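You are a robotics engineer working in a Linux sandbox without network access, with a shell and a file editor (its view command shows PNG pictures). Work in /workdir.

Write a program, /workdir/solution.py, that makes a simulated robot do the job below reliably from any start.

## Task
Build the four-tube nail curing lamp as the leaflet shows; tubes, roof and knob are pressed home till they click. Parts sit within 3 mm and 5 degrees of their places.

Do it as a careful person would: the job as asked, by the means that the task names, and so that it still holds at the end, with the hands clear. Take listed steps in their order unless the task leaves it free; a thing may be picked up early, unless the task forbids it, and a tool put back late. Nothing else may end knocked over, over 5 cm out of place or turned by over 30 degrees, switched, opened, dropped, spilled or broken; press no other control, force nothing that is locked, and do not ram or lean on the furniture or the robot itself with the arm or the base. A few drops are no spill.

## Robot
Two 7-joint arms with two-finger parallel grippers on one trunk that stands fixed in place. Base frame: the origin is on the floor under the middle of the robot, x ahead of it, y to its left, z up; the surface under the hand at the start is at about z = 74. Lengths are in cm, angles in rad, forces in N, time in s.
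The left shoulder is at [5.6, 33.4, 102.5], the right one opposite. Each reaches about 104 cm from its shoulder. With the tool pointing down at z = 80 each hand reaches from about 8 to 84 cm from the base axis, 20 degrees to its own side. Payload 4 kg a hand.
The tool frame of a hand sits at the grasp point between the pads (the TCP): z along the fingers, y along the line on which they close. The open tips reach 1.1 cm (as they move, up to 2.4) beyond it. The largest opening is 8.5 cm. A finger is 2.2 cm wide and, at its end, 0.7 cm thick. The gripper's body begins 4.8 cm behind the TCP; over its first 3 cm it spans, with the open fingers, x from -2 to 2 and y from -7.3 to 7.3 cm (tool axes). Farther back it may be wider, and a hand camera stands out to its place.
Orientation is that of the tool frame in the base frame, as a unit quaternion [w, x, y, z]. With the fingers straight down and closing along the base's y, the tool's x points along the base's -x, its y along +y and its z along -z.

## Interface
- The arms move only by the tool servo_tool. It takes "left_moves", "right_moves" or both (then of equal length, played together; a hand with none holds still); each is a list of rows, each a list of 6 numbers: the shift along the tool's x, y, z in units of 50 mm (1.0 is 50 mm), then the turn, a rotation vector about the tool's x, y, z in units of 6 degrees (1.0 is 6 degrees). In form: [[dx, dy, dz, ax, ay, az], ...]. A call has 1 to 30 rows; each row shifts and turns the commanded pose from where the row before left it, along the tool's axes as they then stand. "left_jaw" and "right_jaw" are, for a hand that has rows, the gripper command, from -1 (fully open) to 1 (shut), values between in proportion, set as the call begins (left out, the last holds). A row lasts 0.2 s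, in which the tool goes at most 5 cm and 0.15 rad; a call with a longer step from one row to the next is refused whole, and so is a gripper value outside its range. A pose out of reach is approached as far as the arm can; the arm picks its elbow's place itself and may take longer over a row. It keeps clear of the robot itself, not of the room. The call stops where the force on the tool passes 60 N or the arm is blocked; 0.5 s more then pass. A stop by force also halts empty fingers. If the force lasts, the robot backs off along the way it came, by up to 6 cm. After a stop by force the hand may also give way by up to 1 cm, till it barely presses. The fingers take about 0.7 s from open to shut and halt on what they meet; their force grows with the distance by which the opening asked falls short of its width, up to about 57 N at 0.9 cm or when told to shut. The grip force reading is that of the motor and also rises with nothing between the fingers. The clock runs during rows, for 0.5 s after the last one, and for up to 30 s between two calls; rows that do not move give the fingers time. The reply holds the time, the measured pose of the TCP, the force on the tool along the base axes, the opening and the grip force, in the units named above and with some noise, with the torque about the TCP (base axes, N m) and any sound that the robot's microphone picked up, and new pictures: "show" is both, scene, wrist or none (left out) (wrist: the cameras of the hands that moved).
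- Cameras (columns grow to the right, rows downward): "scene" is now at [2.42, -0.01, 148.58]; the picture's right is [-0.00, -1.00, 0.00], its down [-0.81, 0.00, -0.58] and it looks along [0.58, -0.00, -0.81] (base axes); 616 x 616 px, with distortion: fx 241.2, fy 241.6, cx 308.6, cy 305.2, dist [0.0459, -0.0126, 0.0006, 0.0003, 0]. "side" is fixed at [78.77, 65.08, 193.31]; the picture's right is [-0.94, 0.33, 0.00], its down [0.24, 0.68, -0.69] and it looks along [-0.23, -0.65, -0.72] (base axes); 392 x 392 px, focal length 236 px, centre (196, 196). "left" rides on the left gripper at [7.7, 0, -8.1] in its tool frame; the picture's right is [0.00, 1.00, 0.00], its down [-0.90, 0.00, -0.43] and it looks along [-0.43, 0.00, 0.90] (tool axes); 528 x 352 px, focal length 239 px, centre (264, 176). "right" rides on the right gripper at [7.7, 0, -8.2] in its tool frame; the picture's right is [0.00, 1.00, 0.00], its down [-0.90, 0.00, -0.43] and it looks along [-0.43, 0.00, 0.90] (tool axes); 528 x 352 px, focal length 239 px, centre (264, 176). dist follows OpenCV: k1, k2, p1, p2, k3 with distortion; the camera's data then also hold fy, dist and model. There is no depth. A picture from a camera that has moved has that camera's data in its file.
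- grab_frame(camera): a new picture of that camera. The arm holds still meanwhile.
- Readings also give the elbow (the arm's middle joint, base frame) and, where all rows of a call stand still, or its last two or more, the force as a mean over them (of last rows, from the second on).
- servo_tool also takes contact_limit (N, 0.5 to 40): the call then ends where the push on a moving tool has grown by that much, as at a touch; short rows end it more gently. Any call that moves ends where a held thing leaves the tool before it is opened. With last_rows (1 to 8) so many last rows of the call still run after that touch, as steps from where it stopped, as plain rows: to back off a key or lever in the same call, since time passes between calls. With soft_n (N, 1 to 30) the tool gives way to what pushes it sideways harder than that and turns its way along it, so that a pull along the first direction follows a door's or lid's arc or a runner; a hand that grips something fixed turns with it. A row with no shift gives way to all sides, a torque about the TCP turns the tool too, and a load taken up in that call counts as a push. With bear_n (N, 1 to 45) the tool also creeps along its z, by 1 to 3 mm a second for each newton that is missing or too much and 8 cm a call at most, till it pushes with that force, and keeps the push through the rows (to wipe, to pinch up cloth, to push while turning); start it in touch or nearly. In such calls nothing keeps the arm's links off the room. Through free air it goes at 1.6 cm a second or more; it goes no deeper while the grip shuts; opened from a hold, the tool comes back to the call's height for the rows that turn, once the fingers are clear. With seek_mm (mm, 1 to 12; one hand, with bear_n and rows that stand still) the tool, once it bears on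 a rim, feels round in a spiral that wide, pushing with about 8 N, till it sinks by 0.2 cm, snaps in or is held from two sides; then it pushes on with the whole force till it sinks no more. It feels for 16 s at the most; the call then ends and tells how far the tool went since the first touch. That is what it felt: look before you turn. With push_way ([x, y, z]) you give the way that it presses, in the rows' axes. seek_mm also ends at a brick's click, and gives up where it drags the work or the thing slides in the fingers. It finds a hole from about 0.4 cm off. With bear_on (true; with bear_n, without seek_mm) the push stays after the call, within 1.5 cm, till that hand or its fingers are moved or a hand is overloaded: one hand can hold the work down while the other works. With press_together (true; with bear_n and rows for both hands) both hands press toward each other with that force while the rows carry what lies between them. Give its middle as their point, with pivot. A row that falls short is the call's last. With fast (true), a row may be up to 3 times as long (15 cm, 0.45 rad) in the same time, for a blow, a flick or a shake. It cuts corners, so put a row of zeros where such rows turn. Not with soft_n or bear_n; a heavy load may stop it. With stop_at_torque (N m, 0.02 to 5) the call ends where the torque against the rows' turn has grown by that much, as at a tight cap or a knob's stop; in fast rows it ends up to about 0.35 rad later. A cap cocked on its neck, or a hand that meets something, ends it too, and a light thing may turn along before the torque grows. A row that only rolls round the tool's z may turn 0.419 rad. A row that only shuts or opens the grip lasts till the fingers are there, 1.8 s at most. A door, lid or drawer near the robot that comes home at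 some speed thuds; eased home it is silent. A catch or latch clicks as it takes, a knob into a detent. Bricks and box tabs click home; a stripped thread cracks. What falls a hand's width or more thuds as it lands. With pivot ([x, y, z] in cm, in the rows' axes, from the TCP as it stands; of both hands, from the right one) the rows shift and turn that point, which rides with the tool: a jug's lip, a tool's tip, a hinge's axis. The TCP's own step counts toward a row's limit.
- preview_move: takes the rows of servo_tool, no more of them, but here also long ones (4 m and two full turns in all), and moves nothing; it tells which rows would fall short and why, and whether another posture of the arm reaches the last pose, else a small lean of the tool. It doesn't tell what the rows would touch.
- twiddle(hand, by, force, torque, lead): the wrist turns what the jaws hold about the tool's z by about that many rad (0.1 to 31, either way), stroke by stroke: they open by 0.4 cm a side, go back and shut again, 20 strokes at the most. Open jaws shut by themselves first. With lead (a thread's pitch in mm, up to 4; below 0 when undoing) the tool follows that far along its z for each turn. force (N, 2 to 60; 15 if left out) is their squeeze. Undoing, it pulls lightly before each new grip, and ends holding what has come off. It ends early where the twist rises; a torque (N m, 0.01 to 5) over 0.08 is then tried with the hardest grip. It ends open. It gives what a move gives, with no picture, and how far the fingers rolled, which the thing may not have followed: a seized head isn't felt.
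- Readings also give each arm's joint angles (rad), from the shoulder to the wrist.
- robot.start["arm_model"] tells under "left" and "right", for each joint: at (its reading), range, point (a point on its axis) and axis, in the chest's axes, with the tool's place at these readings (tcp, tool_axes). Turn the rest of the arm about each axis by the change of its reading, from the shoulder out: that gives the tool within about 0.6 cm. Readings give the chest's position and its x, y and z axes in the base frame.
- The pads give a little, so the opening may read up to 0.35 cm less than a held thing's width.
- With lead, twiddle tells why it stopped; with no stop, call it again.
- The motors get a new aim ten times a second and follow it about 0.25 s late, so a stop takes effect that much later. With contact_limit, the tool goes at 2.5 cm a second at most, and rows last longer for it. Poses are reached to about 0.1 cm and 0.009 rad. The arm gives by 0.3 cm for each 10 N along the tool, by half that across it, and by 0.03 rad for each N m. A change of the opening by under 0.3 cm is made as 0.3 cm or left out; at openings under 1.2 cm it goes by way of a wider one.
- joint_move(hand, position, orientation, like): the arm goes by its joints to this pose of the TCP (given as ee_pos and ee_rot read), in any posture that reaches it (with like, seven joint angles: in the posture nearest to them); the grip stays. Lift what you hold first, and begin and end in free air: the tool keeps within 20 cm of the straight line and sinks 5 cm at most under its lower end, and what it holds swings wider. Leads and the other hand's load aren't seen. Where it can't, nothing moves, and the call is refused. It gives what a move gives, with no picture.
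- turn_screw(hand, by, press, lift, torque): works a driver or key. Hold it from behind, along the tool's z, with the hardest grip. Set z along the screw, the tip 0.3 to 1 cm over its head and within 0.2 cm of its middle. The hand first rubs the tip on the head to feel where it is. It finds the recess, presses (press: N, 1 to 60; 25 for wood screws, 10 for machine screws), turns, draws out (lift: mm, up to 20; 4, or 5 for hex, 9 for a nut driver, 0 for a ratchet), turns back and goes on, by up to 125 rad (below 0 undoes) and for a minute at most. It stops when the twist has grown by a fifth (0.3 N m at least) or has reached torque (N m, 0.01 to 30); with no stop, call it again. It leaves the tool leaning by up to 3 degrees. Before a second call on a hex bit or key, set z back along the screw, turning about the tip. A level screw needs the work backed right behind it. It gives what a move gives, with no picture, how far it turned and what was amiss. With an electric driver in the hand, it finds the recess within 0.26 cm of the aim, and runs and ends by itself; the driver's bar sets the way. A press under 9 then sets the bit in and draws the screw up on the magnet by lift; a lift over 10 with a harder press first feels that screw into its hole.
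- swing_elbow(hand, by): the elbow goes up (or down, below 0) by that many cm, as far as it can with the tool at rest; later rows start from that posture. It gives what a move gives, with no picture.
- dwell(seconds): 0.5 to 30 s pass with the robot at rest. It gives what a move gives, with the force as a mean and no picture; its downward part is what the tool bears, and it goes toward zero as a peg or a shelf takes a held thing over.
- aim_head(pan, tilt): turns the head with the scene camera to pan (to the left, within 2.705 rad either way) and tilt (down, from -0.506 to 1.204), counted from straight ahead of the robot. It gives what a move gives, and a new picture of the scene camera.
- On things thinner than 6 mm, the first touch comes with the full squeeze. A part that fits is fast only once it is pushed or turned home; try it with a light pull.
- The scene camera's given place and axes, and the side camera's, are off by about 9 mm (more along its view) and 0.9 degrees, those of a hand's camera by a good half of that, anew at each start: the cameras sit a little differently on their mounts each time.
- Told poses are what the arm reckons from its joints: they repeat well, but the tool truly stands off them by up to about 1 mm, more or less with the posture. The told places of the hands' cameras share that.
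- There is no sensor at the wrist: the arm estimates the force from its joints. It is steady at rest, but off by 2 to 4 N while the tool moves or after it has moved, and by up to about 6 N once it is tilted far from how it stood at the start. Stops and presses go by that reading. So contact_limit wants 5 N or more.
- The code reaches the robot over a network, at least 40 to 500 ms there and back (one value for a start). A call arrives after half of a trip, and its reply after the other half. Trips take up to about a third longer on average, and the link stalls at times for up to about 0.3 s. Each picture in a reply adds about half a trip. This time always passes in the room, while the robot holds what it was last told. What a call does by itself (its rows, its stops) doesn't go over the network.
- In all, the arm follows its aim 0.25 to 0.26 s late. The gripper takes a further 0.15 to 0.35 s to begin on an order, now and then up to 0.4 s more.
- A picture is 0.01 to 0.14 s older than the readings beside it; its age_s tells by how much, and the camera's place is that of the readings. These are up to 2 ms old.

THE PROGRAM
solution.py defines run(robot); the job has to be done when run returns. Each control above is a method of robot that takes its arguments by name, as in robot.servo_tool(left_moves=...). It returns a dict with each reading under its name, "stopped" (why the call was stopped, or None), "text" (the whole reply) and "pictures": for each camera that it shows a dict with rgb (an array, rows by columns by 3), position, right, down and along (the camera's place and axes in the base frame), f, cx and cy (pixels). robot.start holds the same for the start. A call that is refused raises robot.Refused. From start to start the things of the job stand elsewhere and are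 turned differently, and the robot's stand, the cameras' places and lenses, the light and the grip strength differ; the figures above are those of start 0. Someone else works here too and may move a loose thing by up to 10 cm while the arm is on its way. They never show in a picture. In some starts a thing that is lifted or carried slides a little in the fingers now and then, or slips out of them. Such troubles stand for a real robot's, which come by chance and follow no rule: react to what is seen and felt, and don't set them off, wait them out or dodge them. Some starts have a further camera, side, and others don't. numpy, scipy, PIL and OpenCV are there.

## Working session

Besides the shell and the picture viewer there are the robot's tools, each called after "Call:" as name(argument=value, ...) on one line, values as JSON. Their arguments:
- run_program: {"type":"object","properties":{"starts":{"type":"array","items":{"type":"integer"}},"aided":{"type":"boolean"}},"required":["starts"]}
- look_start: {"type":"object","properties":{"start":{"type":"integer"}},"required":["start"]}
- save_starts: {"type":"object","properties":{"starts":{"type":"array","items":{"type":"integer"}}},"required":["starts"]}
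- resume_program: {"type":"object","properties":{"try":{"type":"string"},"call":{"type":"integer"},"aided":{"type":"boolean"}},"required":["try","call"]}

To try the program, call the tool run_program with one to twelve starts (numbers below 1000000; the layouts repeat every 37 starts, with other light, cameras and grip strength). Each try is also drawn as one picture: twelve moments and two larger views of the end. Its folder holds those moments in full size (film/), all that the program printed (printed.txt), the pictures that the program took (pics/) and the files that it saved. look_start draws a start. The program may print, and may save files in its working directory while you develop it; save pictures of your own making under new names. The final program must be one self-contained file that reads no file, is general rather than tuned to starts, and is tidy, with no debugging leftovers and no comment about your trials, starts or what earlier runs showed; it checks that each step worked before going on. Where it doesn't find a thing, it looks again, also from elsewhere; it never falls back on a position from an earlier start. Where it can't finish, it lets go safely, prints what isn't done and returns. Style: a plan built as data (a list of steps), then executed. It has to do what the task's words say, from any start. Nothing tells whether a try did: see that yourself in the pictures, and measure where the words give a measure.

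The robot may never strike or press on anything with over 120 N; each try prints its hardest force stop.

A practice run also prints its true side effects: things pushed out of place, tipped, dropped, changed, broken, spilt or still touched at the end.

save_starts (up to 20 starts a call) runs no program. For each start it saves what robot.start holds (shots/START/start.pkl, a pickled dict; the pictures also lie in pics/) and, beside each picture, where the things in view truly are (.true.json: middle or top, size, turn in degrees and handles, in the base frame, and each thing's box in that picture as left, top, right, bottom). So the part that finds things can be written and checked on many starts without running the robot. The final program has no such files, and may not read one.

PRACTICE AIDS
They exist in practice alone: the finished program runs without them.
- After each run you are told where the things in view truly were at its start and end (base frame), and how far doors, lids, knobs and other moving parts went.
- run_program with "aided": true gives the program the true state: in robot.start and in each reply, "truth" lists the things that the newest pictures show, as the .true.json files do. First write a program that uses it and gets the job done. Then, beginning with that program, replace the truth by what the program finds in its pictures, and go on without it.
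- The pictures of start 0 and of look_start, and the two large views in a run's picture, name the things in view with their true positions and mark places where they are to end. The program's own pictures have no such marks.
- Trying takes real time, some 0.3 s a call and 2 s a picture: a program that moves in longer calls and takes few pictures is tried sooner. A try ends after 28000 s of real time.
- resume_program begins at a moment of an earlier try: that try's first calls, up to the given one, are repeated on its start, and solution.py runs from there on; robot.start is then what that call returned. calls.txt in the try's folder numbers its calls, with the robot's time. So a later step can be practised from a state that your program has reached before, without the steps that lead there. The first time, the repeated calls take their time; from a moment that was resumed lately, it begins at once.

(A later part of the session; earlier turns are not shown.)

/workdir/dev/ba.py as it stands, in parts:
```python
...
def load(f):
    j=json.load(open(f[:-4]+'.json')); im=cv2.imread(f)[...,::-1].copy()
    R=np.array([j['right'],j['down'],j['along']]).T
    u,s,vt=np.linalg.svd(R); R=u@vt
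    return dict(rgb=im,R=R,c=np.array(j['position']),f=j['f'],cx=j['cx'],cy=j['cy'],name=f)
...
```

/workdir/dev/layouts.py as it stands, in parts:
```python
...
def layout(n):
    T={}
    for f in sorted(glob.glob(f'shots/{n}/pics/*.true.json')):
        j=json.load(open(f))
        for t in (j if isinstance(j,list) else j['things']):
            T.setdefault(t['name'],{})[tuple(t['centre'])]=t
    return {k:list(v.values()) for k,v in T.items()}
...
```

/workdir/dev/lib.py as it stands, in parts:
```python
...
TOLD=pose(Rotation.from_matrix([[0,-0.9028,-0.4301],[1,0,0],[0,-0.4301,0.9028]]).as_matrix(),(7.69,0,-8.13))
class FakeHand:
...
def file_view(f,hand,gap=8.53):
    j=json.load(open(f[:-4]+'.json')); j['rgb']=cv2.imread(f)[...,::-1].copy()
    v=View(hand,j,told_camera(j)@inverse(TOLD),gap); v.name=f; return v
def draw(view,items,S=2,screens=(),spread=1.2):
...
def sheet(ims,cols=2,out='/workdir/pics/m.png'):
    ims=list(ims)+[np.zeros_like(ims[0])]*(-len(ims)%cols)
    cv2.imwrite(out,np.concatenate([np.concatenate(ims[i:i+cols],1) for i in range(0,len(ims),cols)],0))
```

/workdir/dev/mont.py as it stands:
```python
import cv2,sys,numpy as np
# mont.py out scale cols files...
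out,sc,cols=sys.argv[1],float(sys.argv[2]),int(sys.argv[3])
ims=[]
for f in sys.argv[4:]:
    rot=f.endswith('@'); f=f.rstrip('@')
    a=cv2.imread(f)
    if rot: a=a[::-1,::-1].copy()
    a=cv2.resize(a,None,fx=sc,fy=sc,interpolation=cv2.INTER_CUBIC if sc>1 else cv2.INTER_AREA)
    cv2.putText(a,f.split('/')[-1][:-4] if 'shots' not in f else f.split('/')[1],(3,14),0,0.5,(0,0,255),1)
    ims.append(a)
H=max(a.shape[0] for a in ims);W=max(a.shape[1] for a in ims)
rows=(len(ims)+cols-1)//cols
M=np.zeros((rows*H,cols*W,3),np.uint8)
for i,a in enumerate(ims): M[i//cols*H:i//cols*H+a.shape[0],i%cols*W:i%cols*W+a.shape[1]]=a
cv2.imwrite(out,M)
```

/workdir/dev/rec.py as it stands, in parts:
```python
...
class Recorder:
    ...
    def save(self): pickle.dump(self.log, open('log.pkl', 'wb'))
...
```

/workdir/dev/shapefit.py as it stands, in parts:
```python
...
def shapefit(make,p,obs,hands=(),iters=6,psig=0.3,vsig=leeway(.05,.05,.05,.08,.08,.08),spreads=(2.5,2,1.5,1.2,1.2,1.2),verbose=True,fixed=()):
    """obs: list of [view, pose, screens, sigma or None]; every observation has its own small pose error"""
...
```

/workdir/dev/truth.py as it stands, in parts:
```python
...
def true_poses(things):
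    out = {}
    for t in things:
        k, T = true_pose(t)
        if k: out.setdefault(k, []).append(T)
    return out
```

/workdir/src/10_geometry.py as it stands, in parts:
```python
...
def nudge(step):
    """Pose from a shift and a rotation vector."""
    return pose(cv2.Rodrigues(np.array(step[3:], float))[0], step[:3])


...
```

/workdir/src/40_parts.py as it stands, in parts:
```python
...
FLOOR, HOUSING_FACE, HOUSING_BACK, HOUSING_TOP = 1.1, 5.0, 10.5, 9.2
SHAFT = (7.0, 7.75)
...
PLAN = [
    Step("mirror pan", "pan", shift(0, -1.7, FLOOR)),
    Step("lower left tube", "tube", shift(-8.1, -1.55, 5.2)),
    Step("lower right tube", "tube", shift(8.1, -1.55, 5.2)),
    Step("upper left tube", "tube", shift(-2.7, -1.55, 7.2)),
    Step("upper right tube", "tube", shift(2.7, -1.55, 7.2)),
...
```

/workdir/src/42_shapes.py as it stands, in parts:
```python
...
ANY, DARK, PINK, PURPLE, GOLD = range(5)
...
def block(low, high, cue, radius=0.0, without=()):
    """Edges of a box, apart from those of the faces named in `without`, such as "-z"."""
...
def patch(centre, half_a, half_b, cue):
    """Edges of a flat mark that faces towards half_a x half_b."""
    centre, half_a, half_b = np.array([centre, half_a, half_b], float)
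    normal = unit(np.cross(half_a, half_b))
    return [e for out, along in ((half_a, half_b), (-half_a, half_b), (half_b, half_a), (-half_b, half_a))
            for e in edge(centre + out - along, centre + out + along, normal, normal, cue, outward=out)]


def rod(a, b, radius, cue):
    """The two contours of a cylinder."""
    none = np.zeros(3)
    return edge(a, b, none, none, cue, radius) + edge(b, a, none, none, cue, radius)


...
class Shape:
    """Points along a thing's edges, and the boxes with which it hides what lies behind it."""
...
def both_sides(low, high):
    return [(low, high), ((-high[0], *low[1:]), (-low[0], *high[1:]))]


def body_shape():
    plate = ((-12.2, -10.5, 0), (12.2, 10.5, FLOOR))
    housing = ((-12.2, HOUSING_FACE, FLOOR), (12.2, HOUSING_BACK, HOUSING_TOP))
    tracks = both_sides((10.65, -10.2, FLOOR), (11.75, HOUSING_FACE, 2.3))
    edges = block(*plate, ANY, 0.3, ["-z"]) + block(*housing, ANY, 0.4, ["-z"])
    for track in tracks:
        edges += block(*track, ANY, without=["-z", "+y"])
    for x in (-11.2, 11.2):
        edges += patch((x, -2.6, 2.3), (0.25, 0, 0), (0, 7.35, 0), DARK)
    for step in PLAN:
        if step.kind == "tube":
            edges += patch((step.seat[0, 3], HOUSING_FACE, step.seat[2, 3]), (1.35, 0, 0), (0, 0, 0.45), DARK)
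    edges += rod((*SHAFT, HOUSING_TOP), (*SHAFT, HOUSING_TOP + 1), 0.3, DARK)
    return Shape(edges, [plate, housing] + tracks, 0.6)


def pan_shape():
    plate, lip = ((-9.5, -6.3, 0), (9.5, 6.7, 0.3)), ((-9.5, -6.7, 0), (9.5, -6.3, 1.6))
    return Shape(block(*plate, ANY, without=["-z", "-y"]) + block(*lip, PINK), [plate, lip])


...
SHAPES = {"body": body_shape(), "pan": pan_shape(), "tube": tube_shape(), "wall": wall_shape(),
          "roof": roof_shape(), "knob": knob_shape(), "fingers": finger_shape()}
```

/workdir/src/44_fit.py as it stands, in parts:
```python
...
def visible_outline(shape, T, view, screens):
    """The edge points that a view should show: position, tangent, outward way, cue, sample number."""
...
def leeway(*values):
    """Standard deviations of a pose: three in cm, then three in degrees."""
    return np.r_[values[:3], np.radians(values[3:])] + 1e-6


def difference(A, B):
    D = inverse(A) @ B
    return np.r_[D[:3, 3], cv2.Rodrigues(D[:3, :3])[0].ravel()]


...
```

View /workdir/pics/m.png

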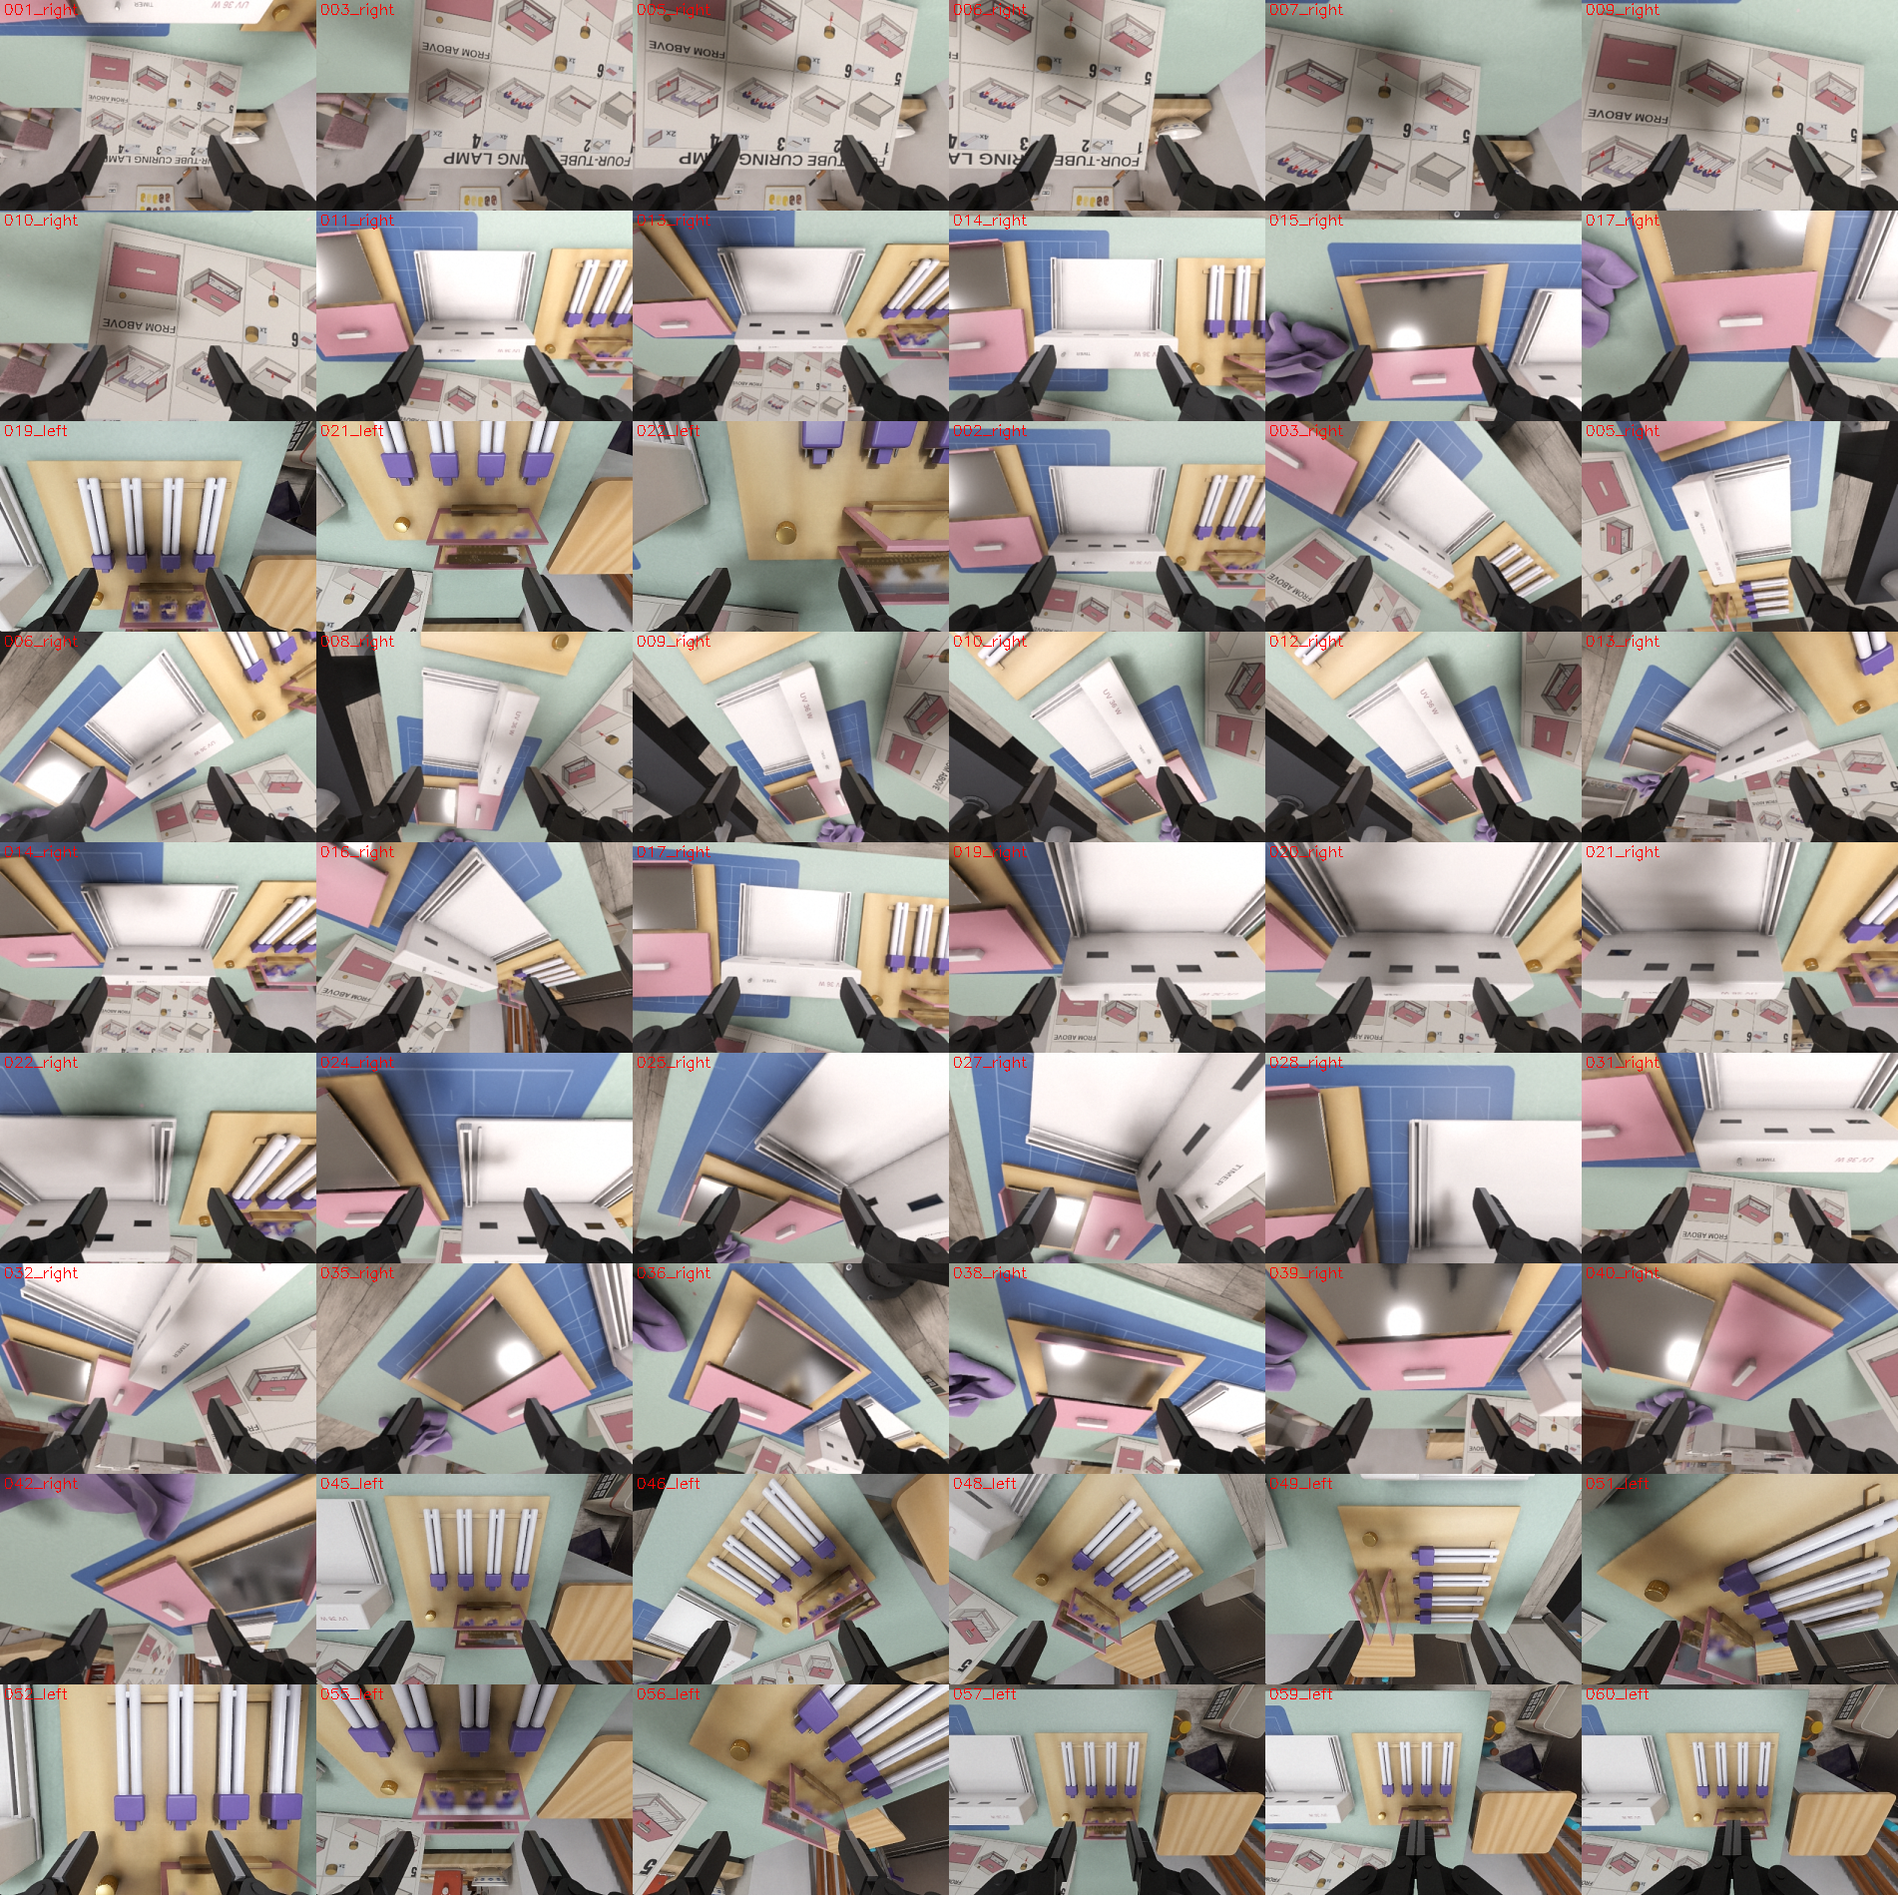

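```bash
cd /workdir && python3 dev/mont.py pics/m.png 1.8 2 runs/005_start2/pics/055_left.png runs/005_start2/pics/056_left.png runs/005_start2/pics/052_left.png runs/012_start2/pics/014_left.png runs/012_start2/pics/166_left.png runs/005_start2/pics/042_right.png
```

```text
(no output)
```

View /workdir/pics/m.png

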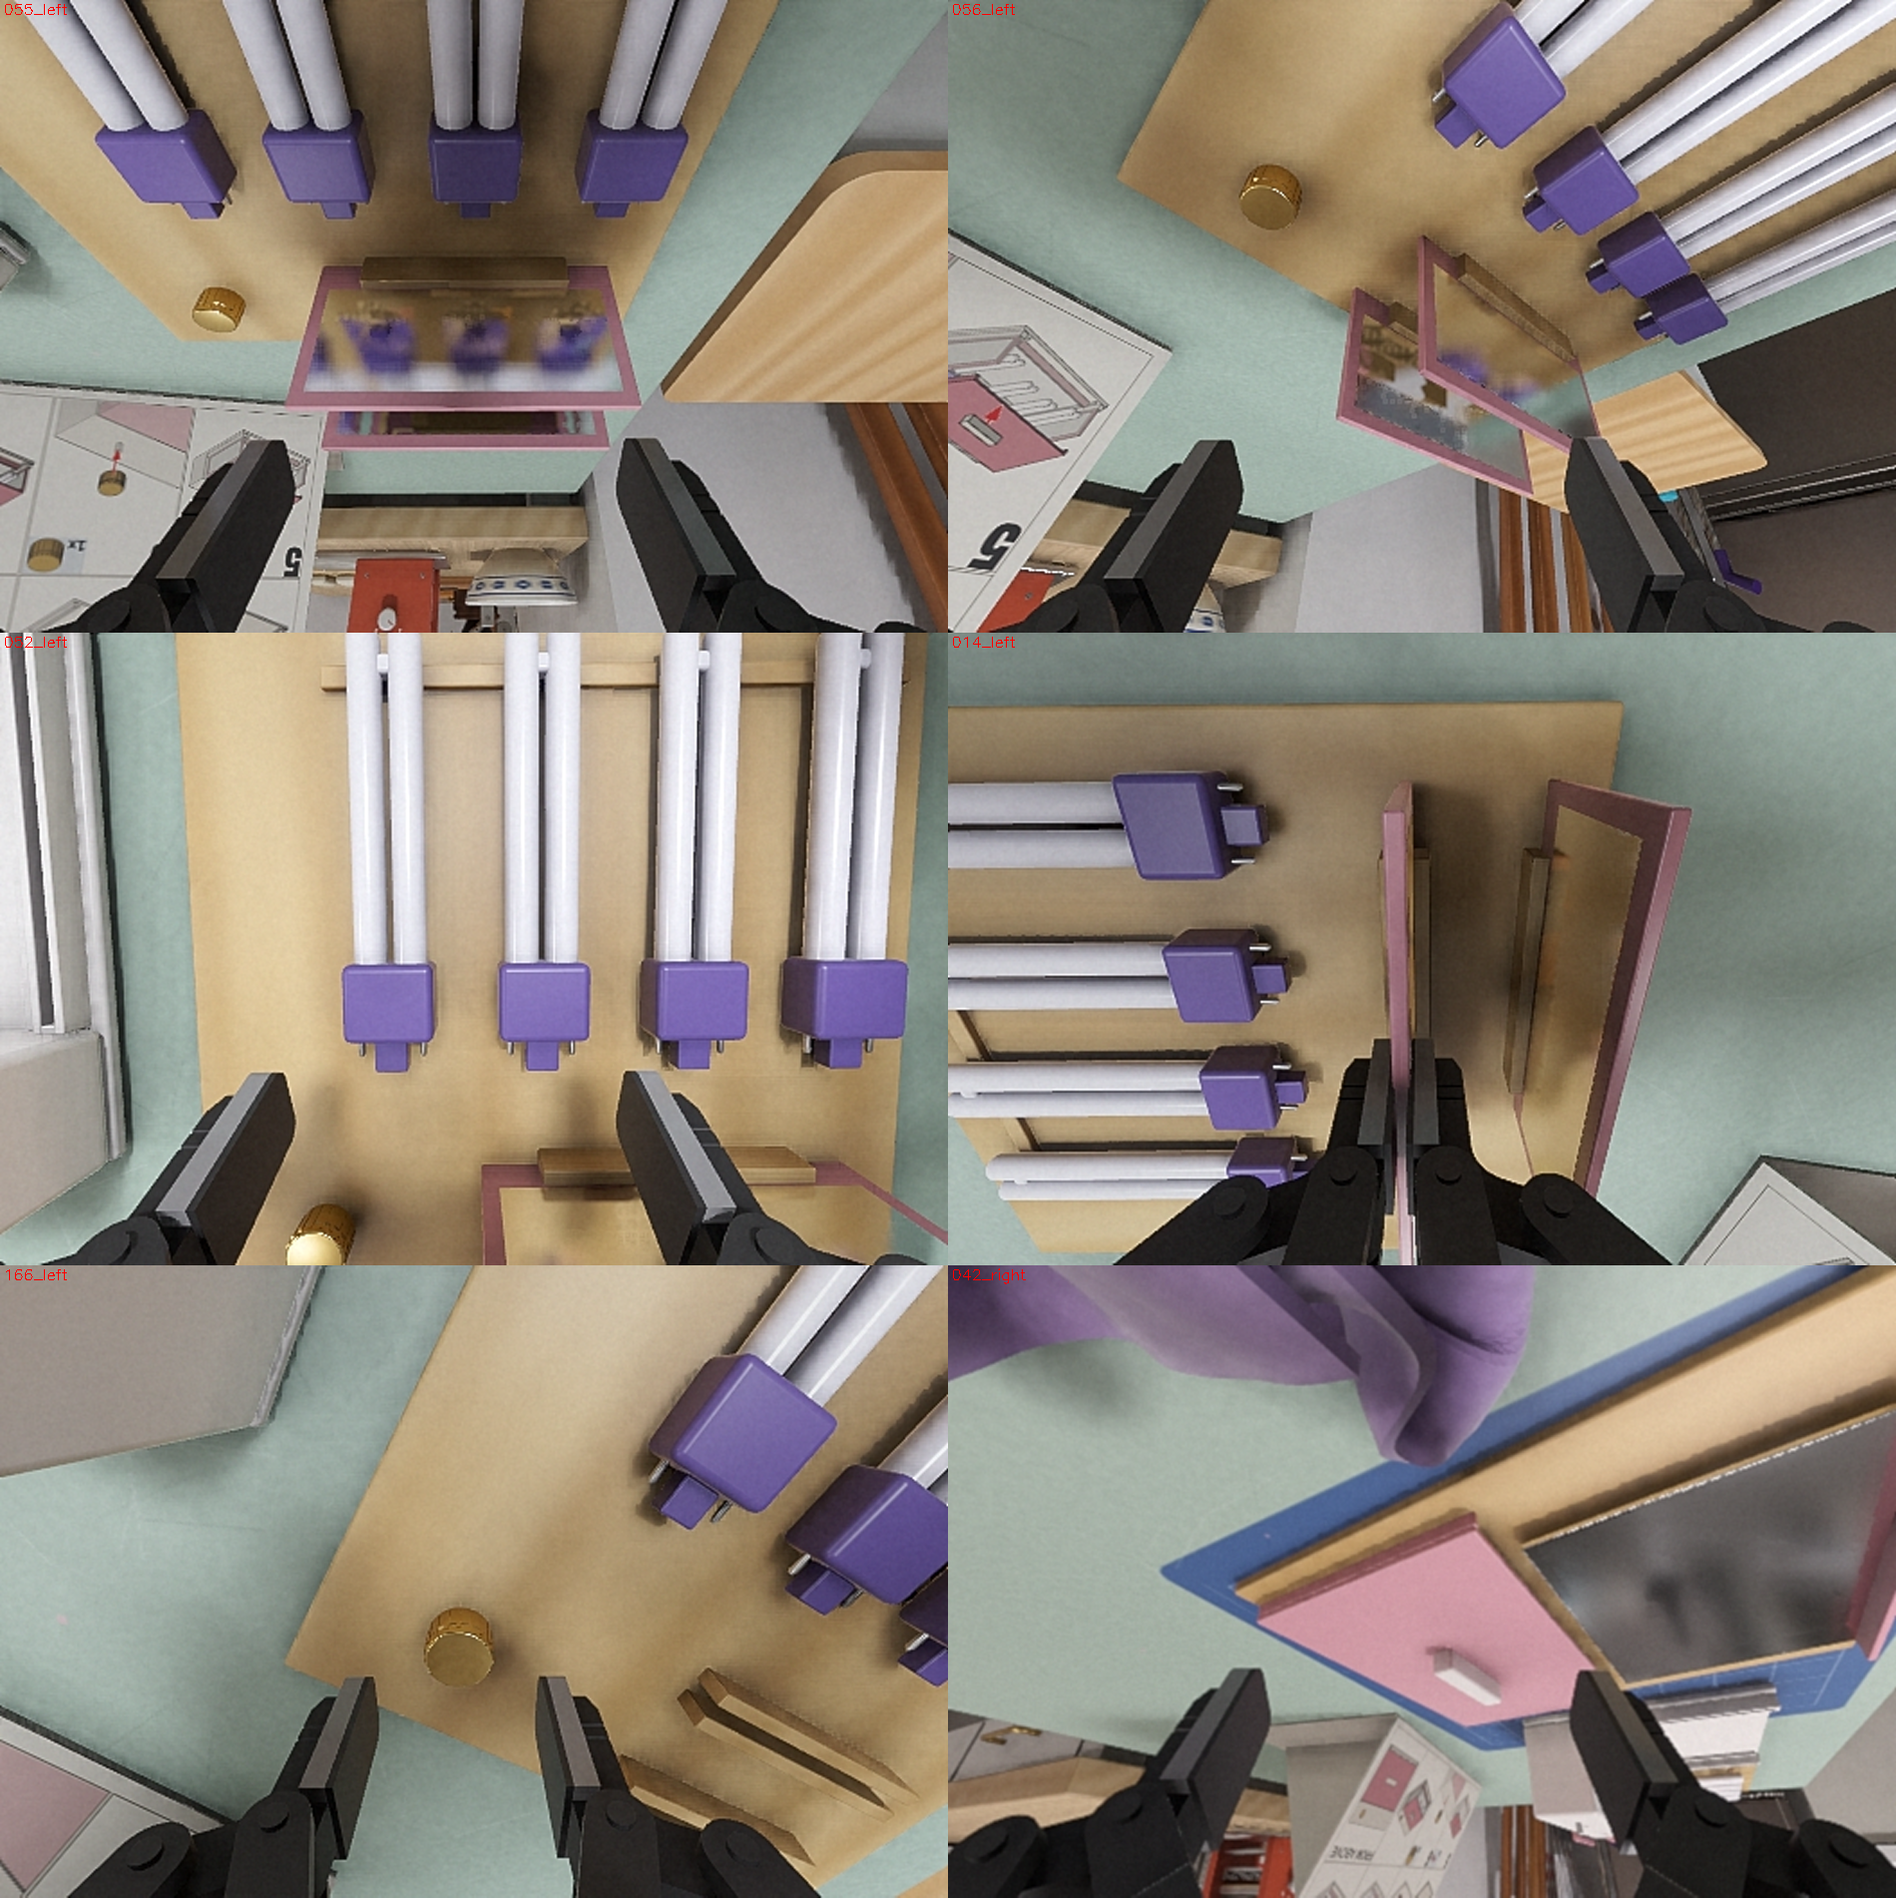

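```bash
cd /workdir && python3 - <<'EOF'
import re
s=open('src/42_shapes.py').read()
a=s.index('def body_shape():'); b=s.index('def pan_shape():')
s=s[:a]+'''def body_shape():
    plate = ((-12.2, -10.5, 0), (12.2, 10.5, 0.9))
    housing = ((-12.2, HOUSING_FACE, FLOOR), (12.2, HOUSING_BACK, HOUSING_TOP))
    tracks = both_sides((10.65, -10.25, FLOOR), (11.77, HOUSING_FACE, 2.3))
    edges = block(*plate, ANY, without=["-z"]) + block(*housing, ANY, 0.3, ["-z"])
    for track in tracks:
        edges += block(*track, ANY, without=["-z", "+y"])
    for x in (-11.2, 11.2):
        edges += patch((x, -2.6, 2.3), (0.235, 0, 0), (0, 7.3, 0), DARK)
    for step in PLAN:
        if step.kind == "tube":
            edges += patch((step.seat[0, 3], HOUSING_FACE, step.seat[2, 3]), (1.35, 0, 0), (0, 0, 0.45), DARK)
    edges += rod((*SHAFT, HOUSING_TOP), (*SHAFT, HOUSING_TOP + 1), 0.3, DARK)
    return Shape(edges, [plate, housing] + tracks, 0.6)


'''+s[b:]
open('src/42_shapes.py','w').write(s)
EOF
cat > dev/fit_parts.py <<'EOF'
exec(open('/workdir/dev/shapefit.py').read())
R=FakeHand('right',np.load('dev/mount2_right.npy'))
x=np.load('dev/cal_left.npy'); L=FakeHand('left',TOLD@nudge([*x[3:],*x[:3]]))
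import os
if os.path.exists('dev/mount2_left.npy'): L.mount=np.load('dev/mount2_left.npy')
W=true_poses([t for v in layout(2).values() for t in v]); B=W['body'][0]
VR=[file_view(f,R) for d in('004','005') for f in sorted(glob.glob(f'runs/{d}_start2/pics/*_right.png'))[1:]]
VL=[file_view(f,L) for d in('004','005') for f in sorted(glob.glob(f'runs/{d}_start2/pics/*_left.png'))[1:]]
VL=[v for v in VL if not any(n in v.name for n in('057_','059_','060_'))]
log=pickle.load(open('runs/012_start2/log.pkl','rb'))
def v12(i,side):
    return file_view(f'runs/012_start2/pics/{i:03d}_{side}.png',L if side=='left' else R,log[i][2][side+'_finger_gap'])
if __name__=='__main__':
    print(json.dumps(layout(2))); print([ (i,log[i][0]) for i in (8,10,14,17,22)])
    V=VL+[v12(i,'left') for i in (22,25,54,73,77,101)]
    obs=[[v,B,[],None] for v in V if len(visible_outline(SHAPES['body'],B,v,[])[0])>60]
    for k in W['tube']:
        f=fit(SHAPES['tube'],k,VL,leeway(.3,.3,.01,.01,.01,2)); print(difference(k,f.pose),f.support)
    p,T,res=shapefit(lambda p:SHAPES['body'],dict(a=0),obs,[L]); np.save('dev/mount2_left.npy',L.mount)
    for k in W['tube']:
        f=fit(SHAPES['tube'],k,VL,leeway(.3,.3,.01,.01,.01,2)); print(difference(k,f.pose),f.support)
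    sheet([draw(v,[('body',B)]+[(k,T) for k in('tube','wall','knob') for T in W[k]]) for v in VL[:6]])
EOF
python3 dev/fit_parts.py
```

```text
{"tube lamp body": [{"name": "tube lamp body", "centre": [50.0, 2.0, 79.1], "size": [24.4, 21.0, 10.2], "yaw": -90.0, "tilt": 0, "foot_top_z": [74.0, 84.2], "box": [100, 219, 175, 275]}], "mirror pan": [{"name": "mirror pan", "centre": [43.8, -28.9, 76.3], "size": [19.0, 13.4, 1.6], "yaw": -85.0, "tilt": 0, "foot_top_z": [75.5, 77.1], "box": [180, 212, 205, 227]}], "mirror side wall": [{"name": "mirror side wall", "centre": [61.0, 36.0, 78.6], "size": [14.5, 0.4, 7.7], "yaw": -90.0, "tilt": 0, "foot_top_z": [74.8, 82.5], "box": [48, 264, 78, 304]}, {"name": "mirror side wall", "centre": [66.0, 36.0, 78.6], "size": [14.5, 0.4, 7.7], "yaw": -90.0, "tilt": 0, "foot_top_z": [74.8, 82.5], "box": [37, 261, 66, 301]}], "plug-in lamp tube": [{"name": "plug-in lamp tube", "centre": [48.7, 42.0, 75.8], "size": [3.2, 2.0, 15.5], "yaw": -90.0, "tilt": 90, "foot_top_z": [74.8, 76.8], "box": [63, 300, 104, 318]}, {"name": "plug-in lamp tube", "centre": [48.7, 36.5, 75.8], "size": [3.2, 2.0, 15.5], "yaw": -90.0, "tilt": 90, "foot_top_z": [74.8, 76.8], "box": [73, 291, 113, 308]}, {"name": "plug-in lamp tube", "centre": [48.7, 31.0, 75.8], "size": [3.2, 2.0, 15.5], "yaw": -90.0, "tilt": 90, "foot_top_z": [74.8, 76.8], "box": [82, 282, 121, 299]}, {"name": "plug-in lamp tube", "centre": [48.7, 25.5, 75.8], "size": [3.2, 2.0, 15.5], "yaw": -90.0, "tilt": 90, "foot_top_z": [74.8, 76.8], "box": [91, 275, 130, 290]}], "lamp roof": [{"name": "lamp roof", "centre": [58.3, -27.8, 76.2], "size": [23.8, 13.9, 2.8], "yaw": -85.0, "tilt": 0, "foot_top_z": [74.8, 77.6]}], "timer knob": [{"name": "timer knob", "centre": [63.5, 22.5, 75.6], "size": [2.2, 2.2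, 1.6], "yaw": -90.0, "tilt": 0, "foot_top_z": [74.8, 76.4], "box": [79, 267, 85, 273]}], "lamp tube board": [{"name": "lamp tube board", "centre": [53.5, 31.5, 75.2], "size": [28.0, 29.0, 2.4], "yaw": -90.0, "tilt": 0, "foot_top_z": [74.0, 76.4], "box": [31, 263, 144, 327]}], "lamp cover board": [{"name": "lamp cover board", "centre": [51.2, -28.3, 74.7], "size": [27.0, 29.0, 1.5], "yaw": -85.0, "tilt": 0, "foot_top_z": [74.0, 75.5], "box": [143, 209, 208, 236]}]}
[(8, 'grab_frame'), (10, 'servo_tool'), (14, 'grab_frame'), (17, 'servo_tool'), (22, 'servo_tool')]Traceback (most recent call last):
  File "/workdir/dev/fit_parts.py", line 15, in <module>
    V=VL+[v12(i,'left') for i in (22,25,54,73,77,101)]
          ~~~^^^^^^^^^^
  File "/workdir/dev/fit_parts.py", line 12, in v12
    return file_view(f'runs/012_start2/pics/{i:03d}_{side}.png',L if side=='left' else R,log[i][2][side+'_finger_gap'])
                                                                                         ~~~~~~~~~^^^^^^^^^^^^^^^^^^^^
KeyError: 'left_finger_gap'
```

View /workdir/pics/m.png

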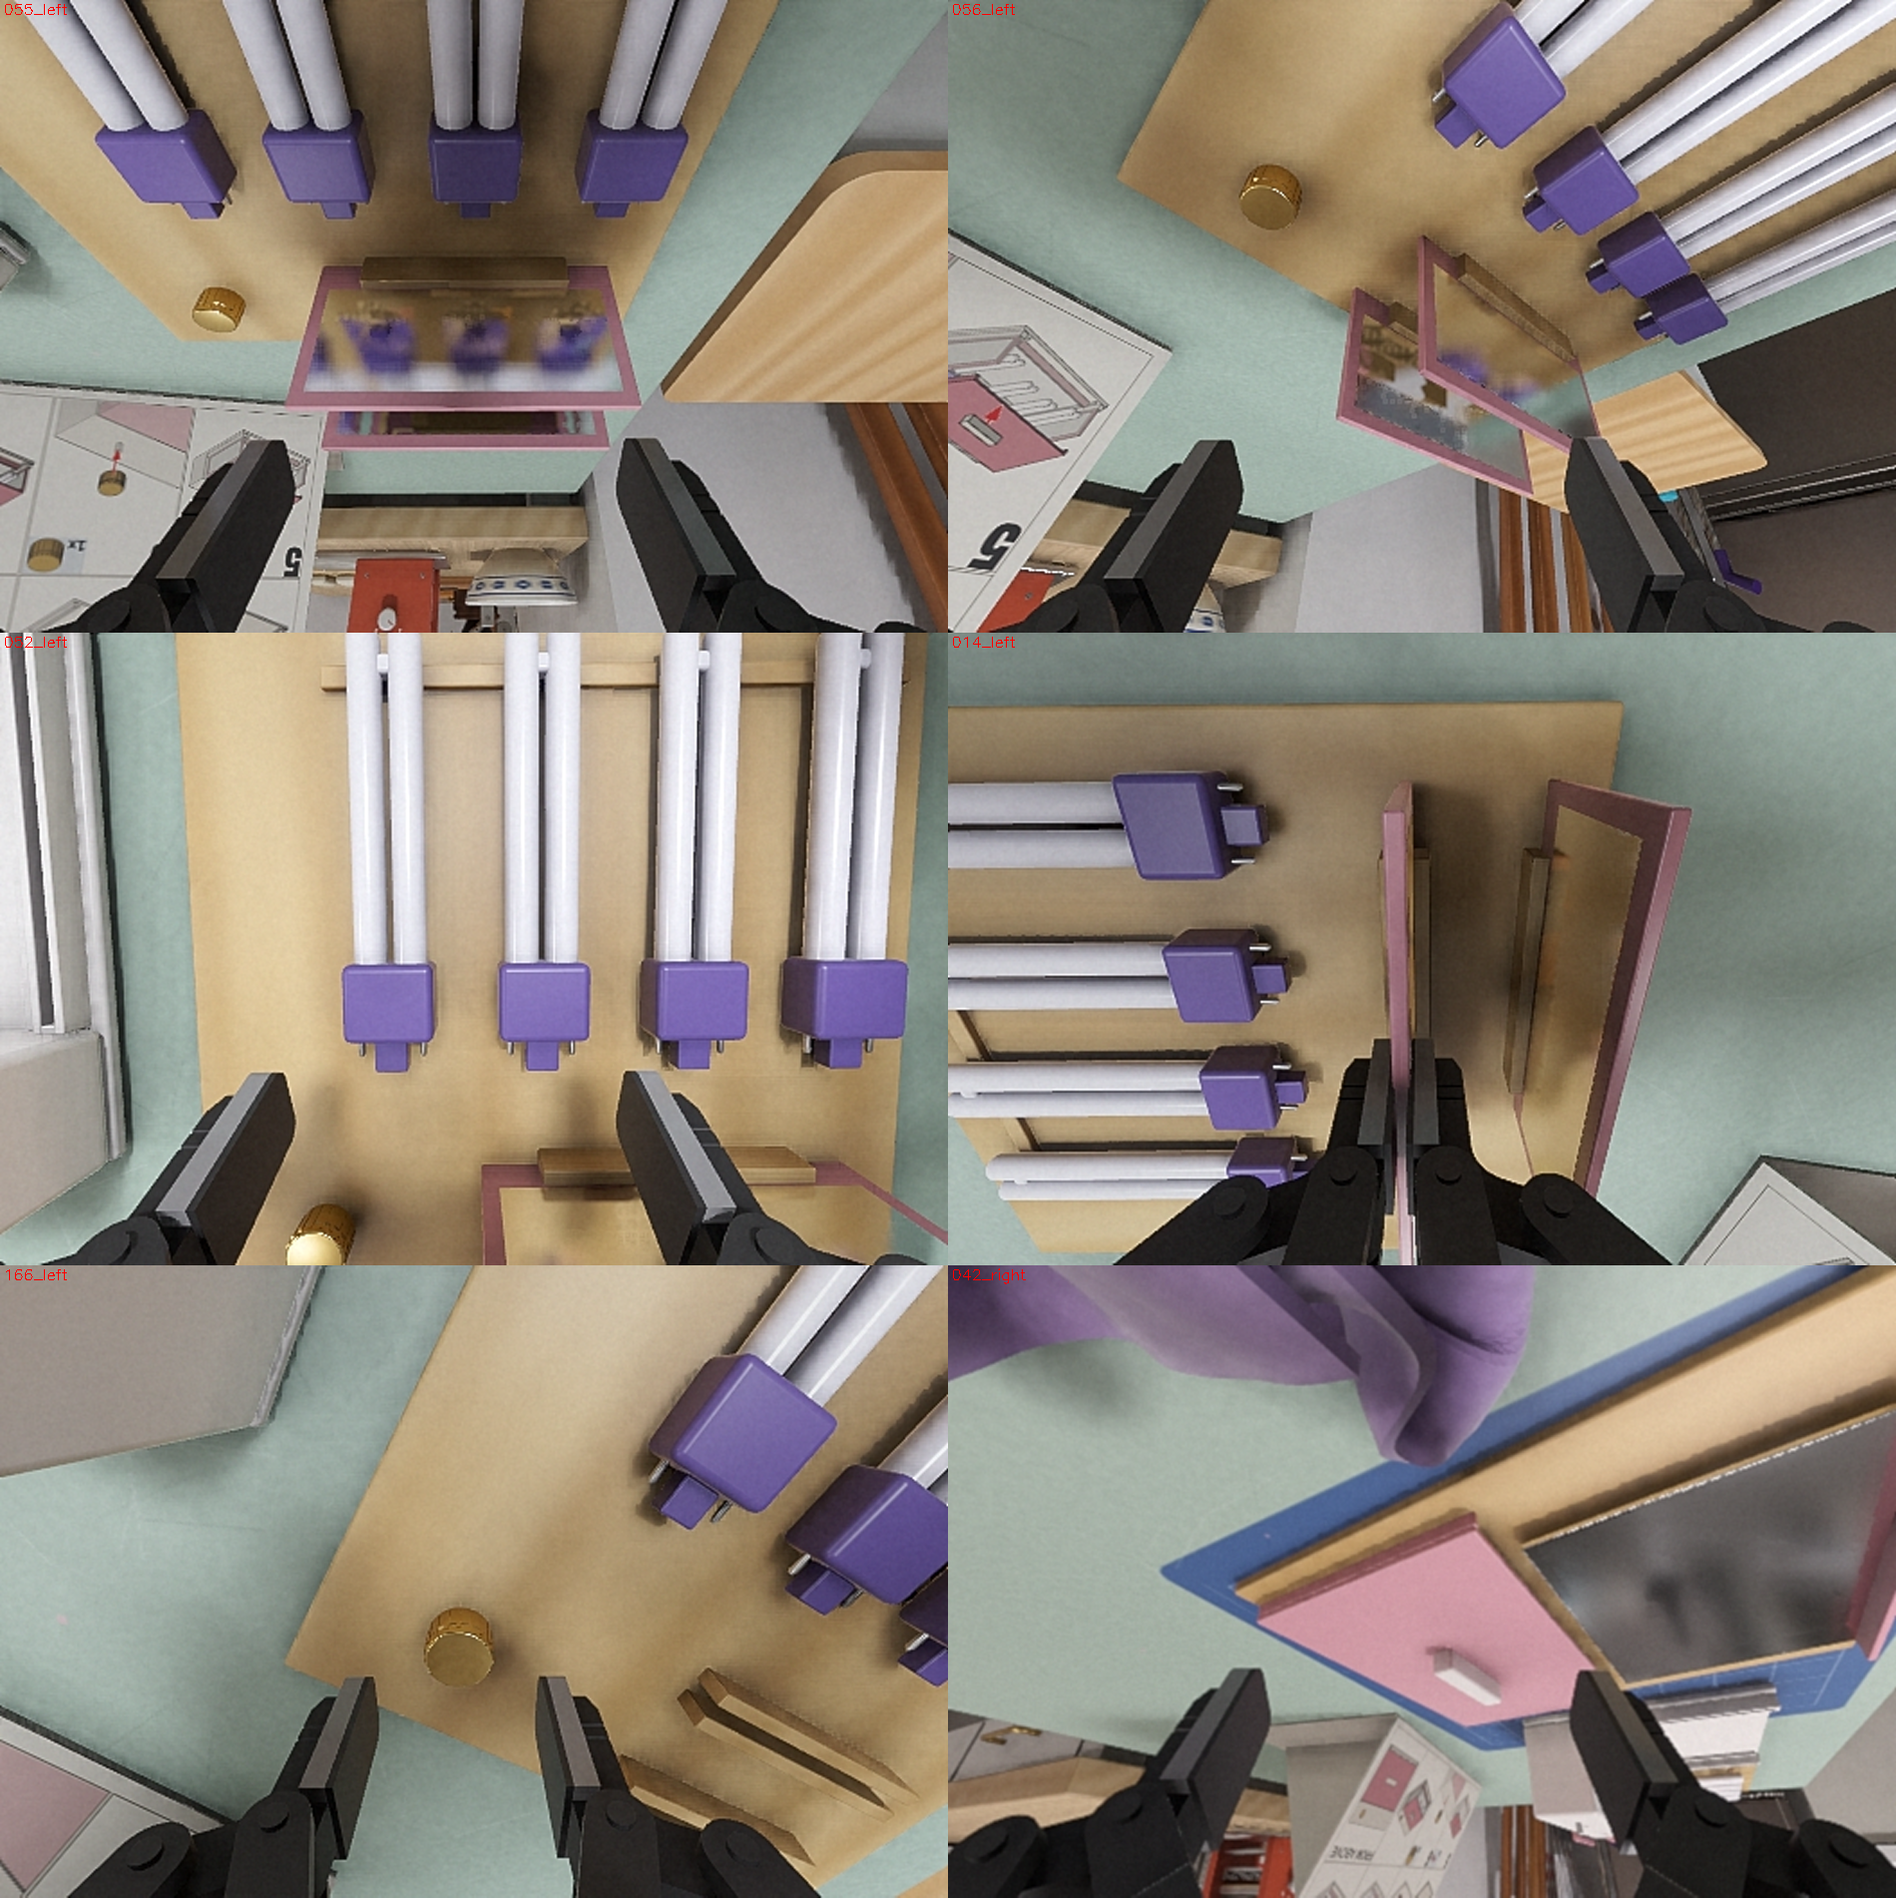

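```bash
cd /workdir && python3 - <<'EOF'
s=open('dev/fit_parts.py').read()
s=s.replace("log[i][2][side+'_finger_gap'])","[r[side+'_finger_gap'] for _,_,r in log[:i+1] if side+'_finger_gap' in r][-1])").replace("print(json.dumps(layout(2))); ","")
open('dev/fit_parts.py','w').write(s)
EOF
python3 dev/fit_parts.py
```

```text
[(8, 'grab_frame'), (10, 'servo_tool'), (14, 'grab_frame'), (17, 'servo_tool'), (22, 'servo_tool')]
[ 0.069 -0.084 -0.01  -0.    -0.    -0.002] 0.6014315501339054
[ 0.035 -0.016 -0.011 -0.    -0.    -0.003] 0.622527436126255
[ 0.01   0.035 -0.018 -0.    -0.     0.001] 0.6131754157376694
[-0.023  0.02  -0.016 -0.    -0.    -0.002] 0.6174781600556691
a=0.000(300)
left [ 0.456 -0.749  0.538] [0.522 0.291 0.183]
view errors mean [0.014 0.002 0.001] [-0.003  0.007 -0.   ] sd [0.026 0.012 0.029] [0.01  0.018 0.015]
[ 0.052  0.041 -0.007 -0.     0.     0.002] 0.6969517836546586
[ 0.012  0.051 -0.001 -0.     0.    -0.002] 0.7273998748946826
[ 0.019  0.054 -0.    -0.     0.     0.   ] 0.7503541208982346
[ 0.026  0.046 -0.005 -0.     0.     0.003] 0.7328666376921879
```

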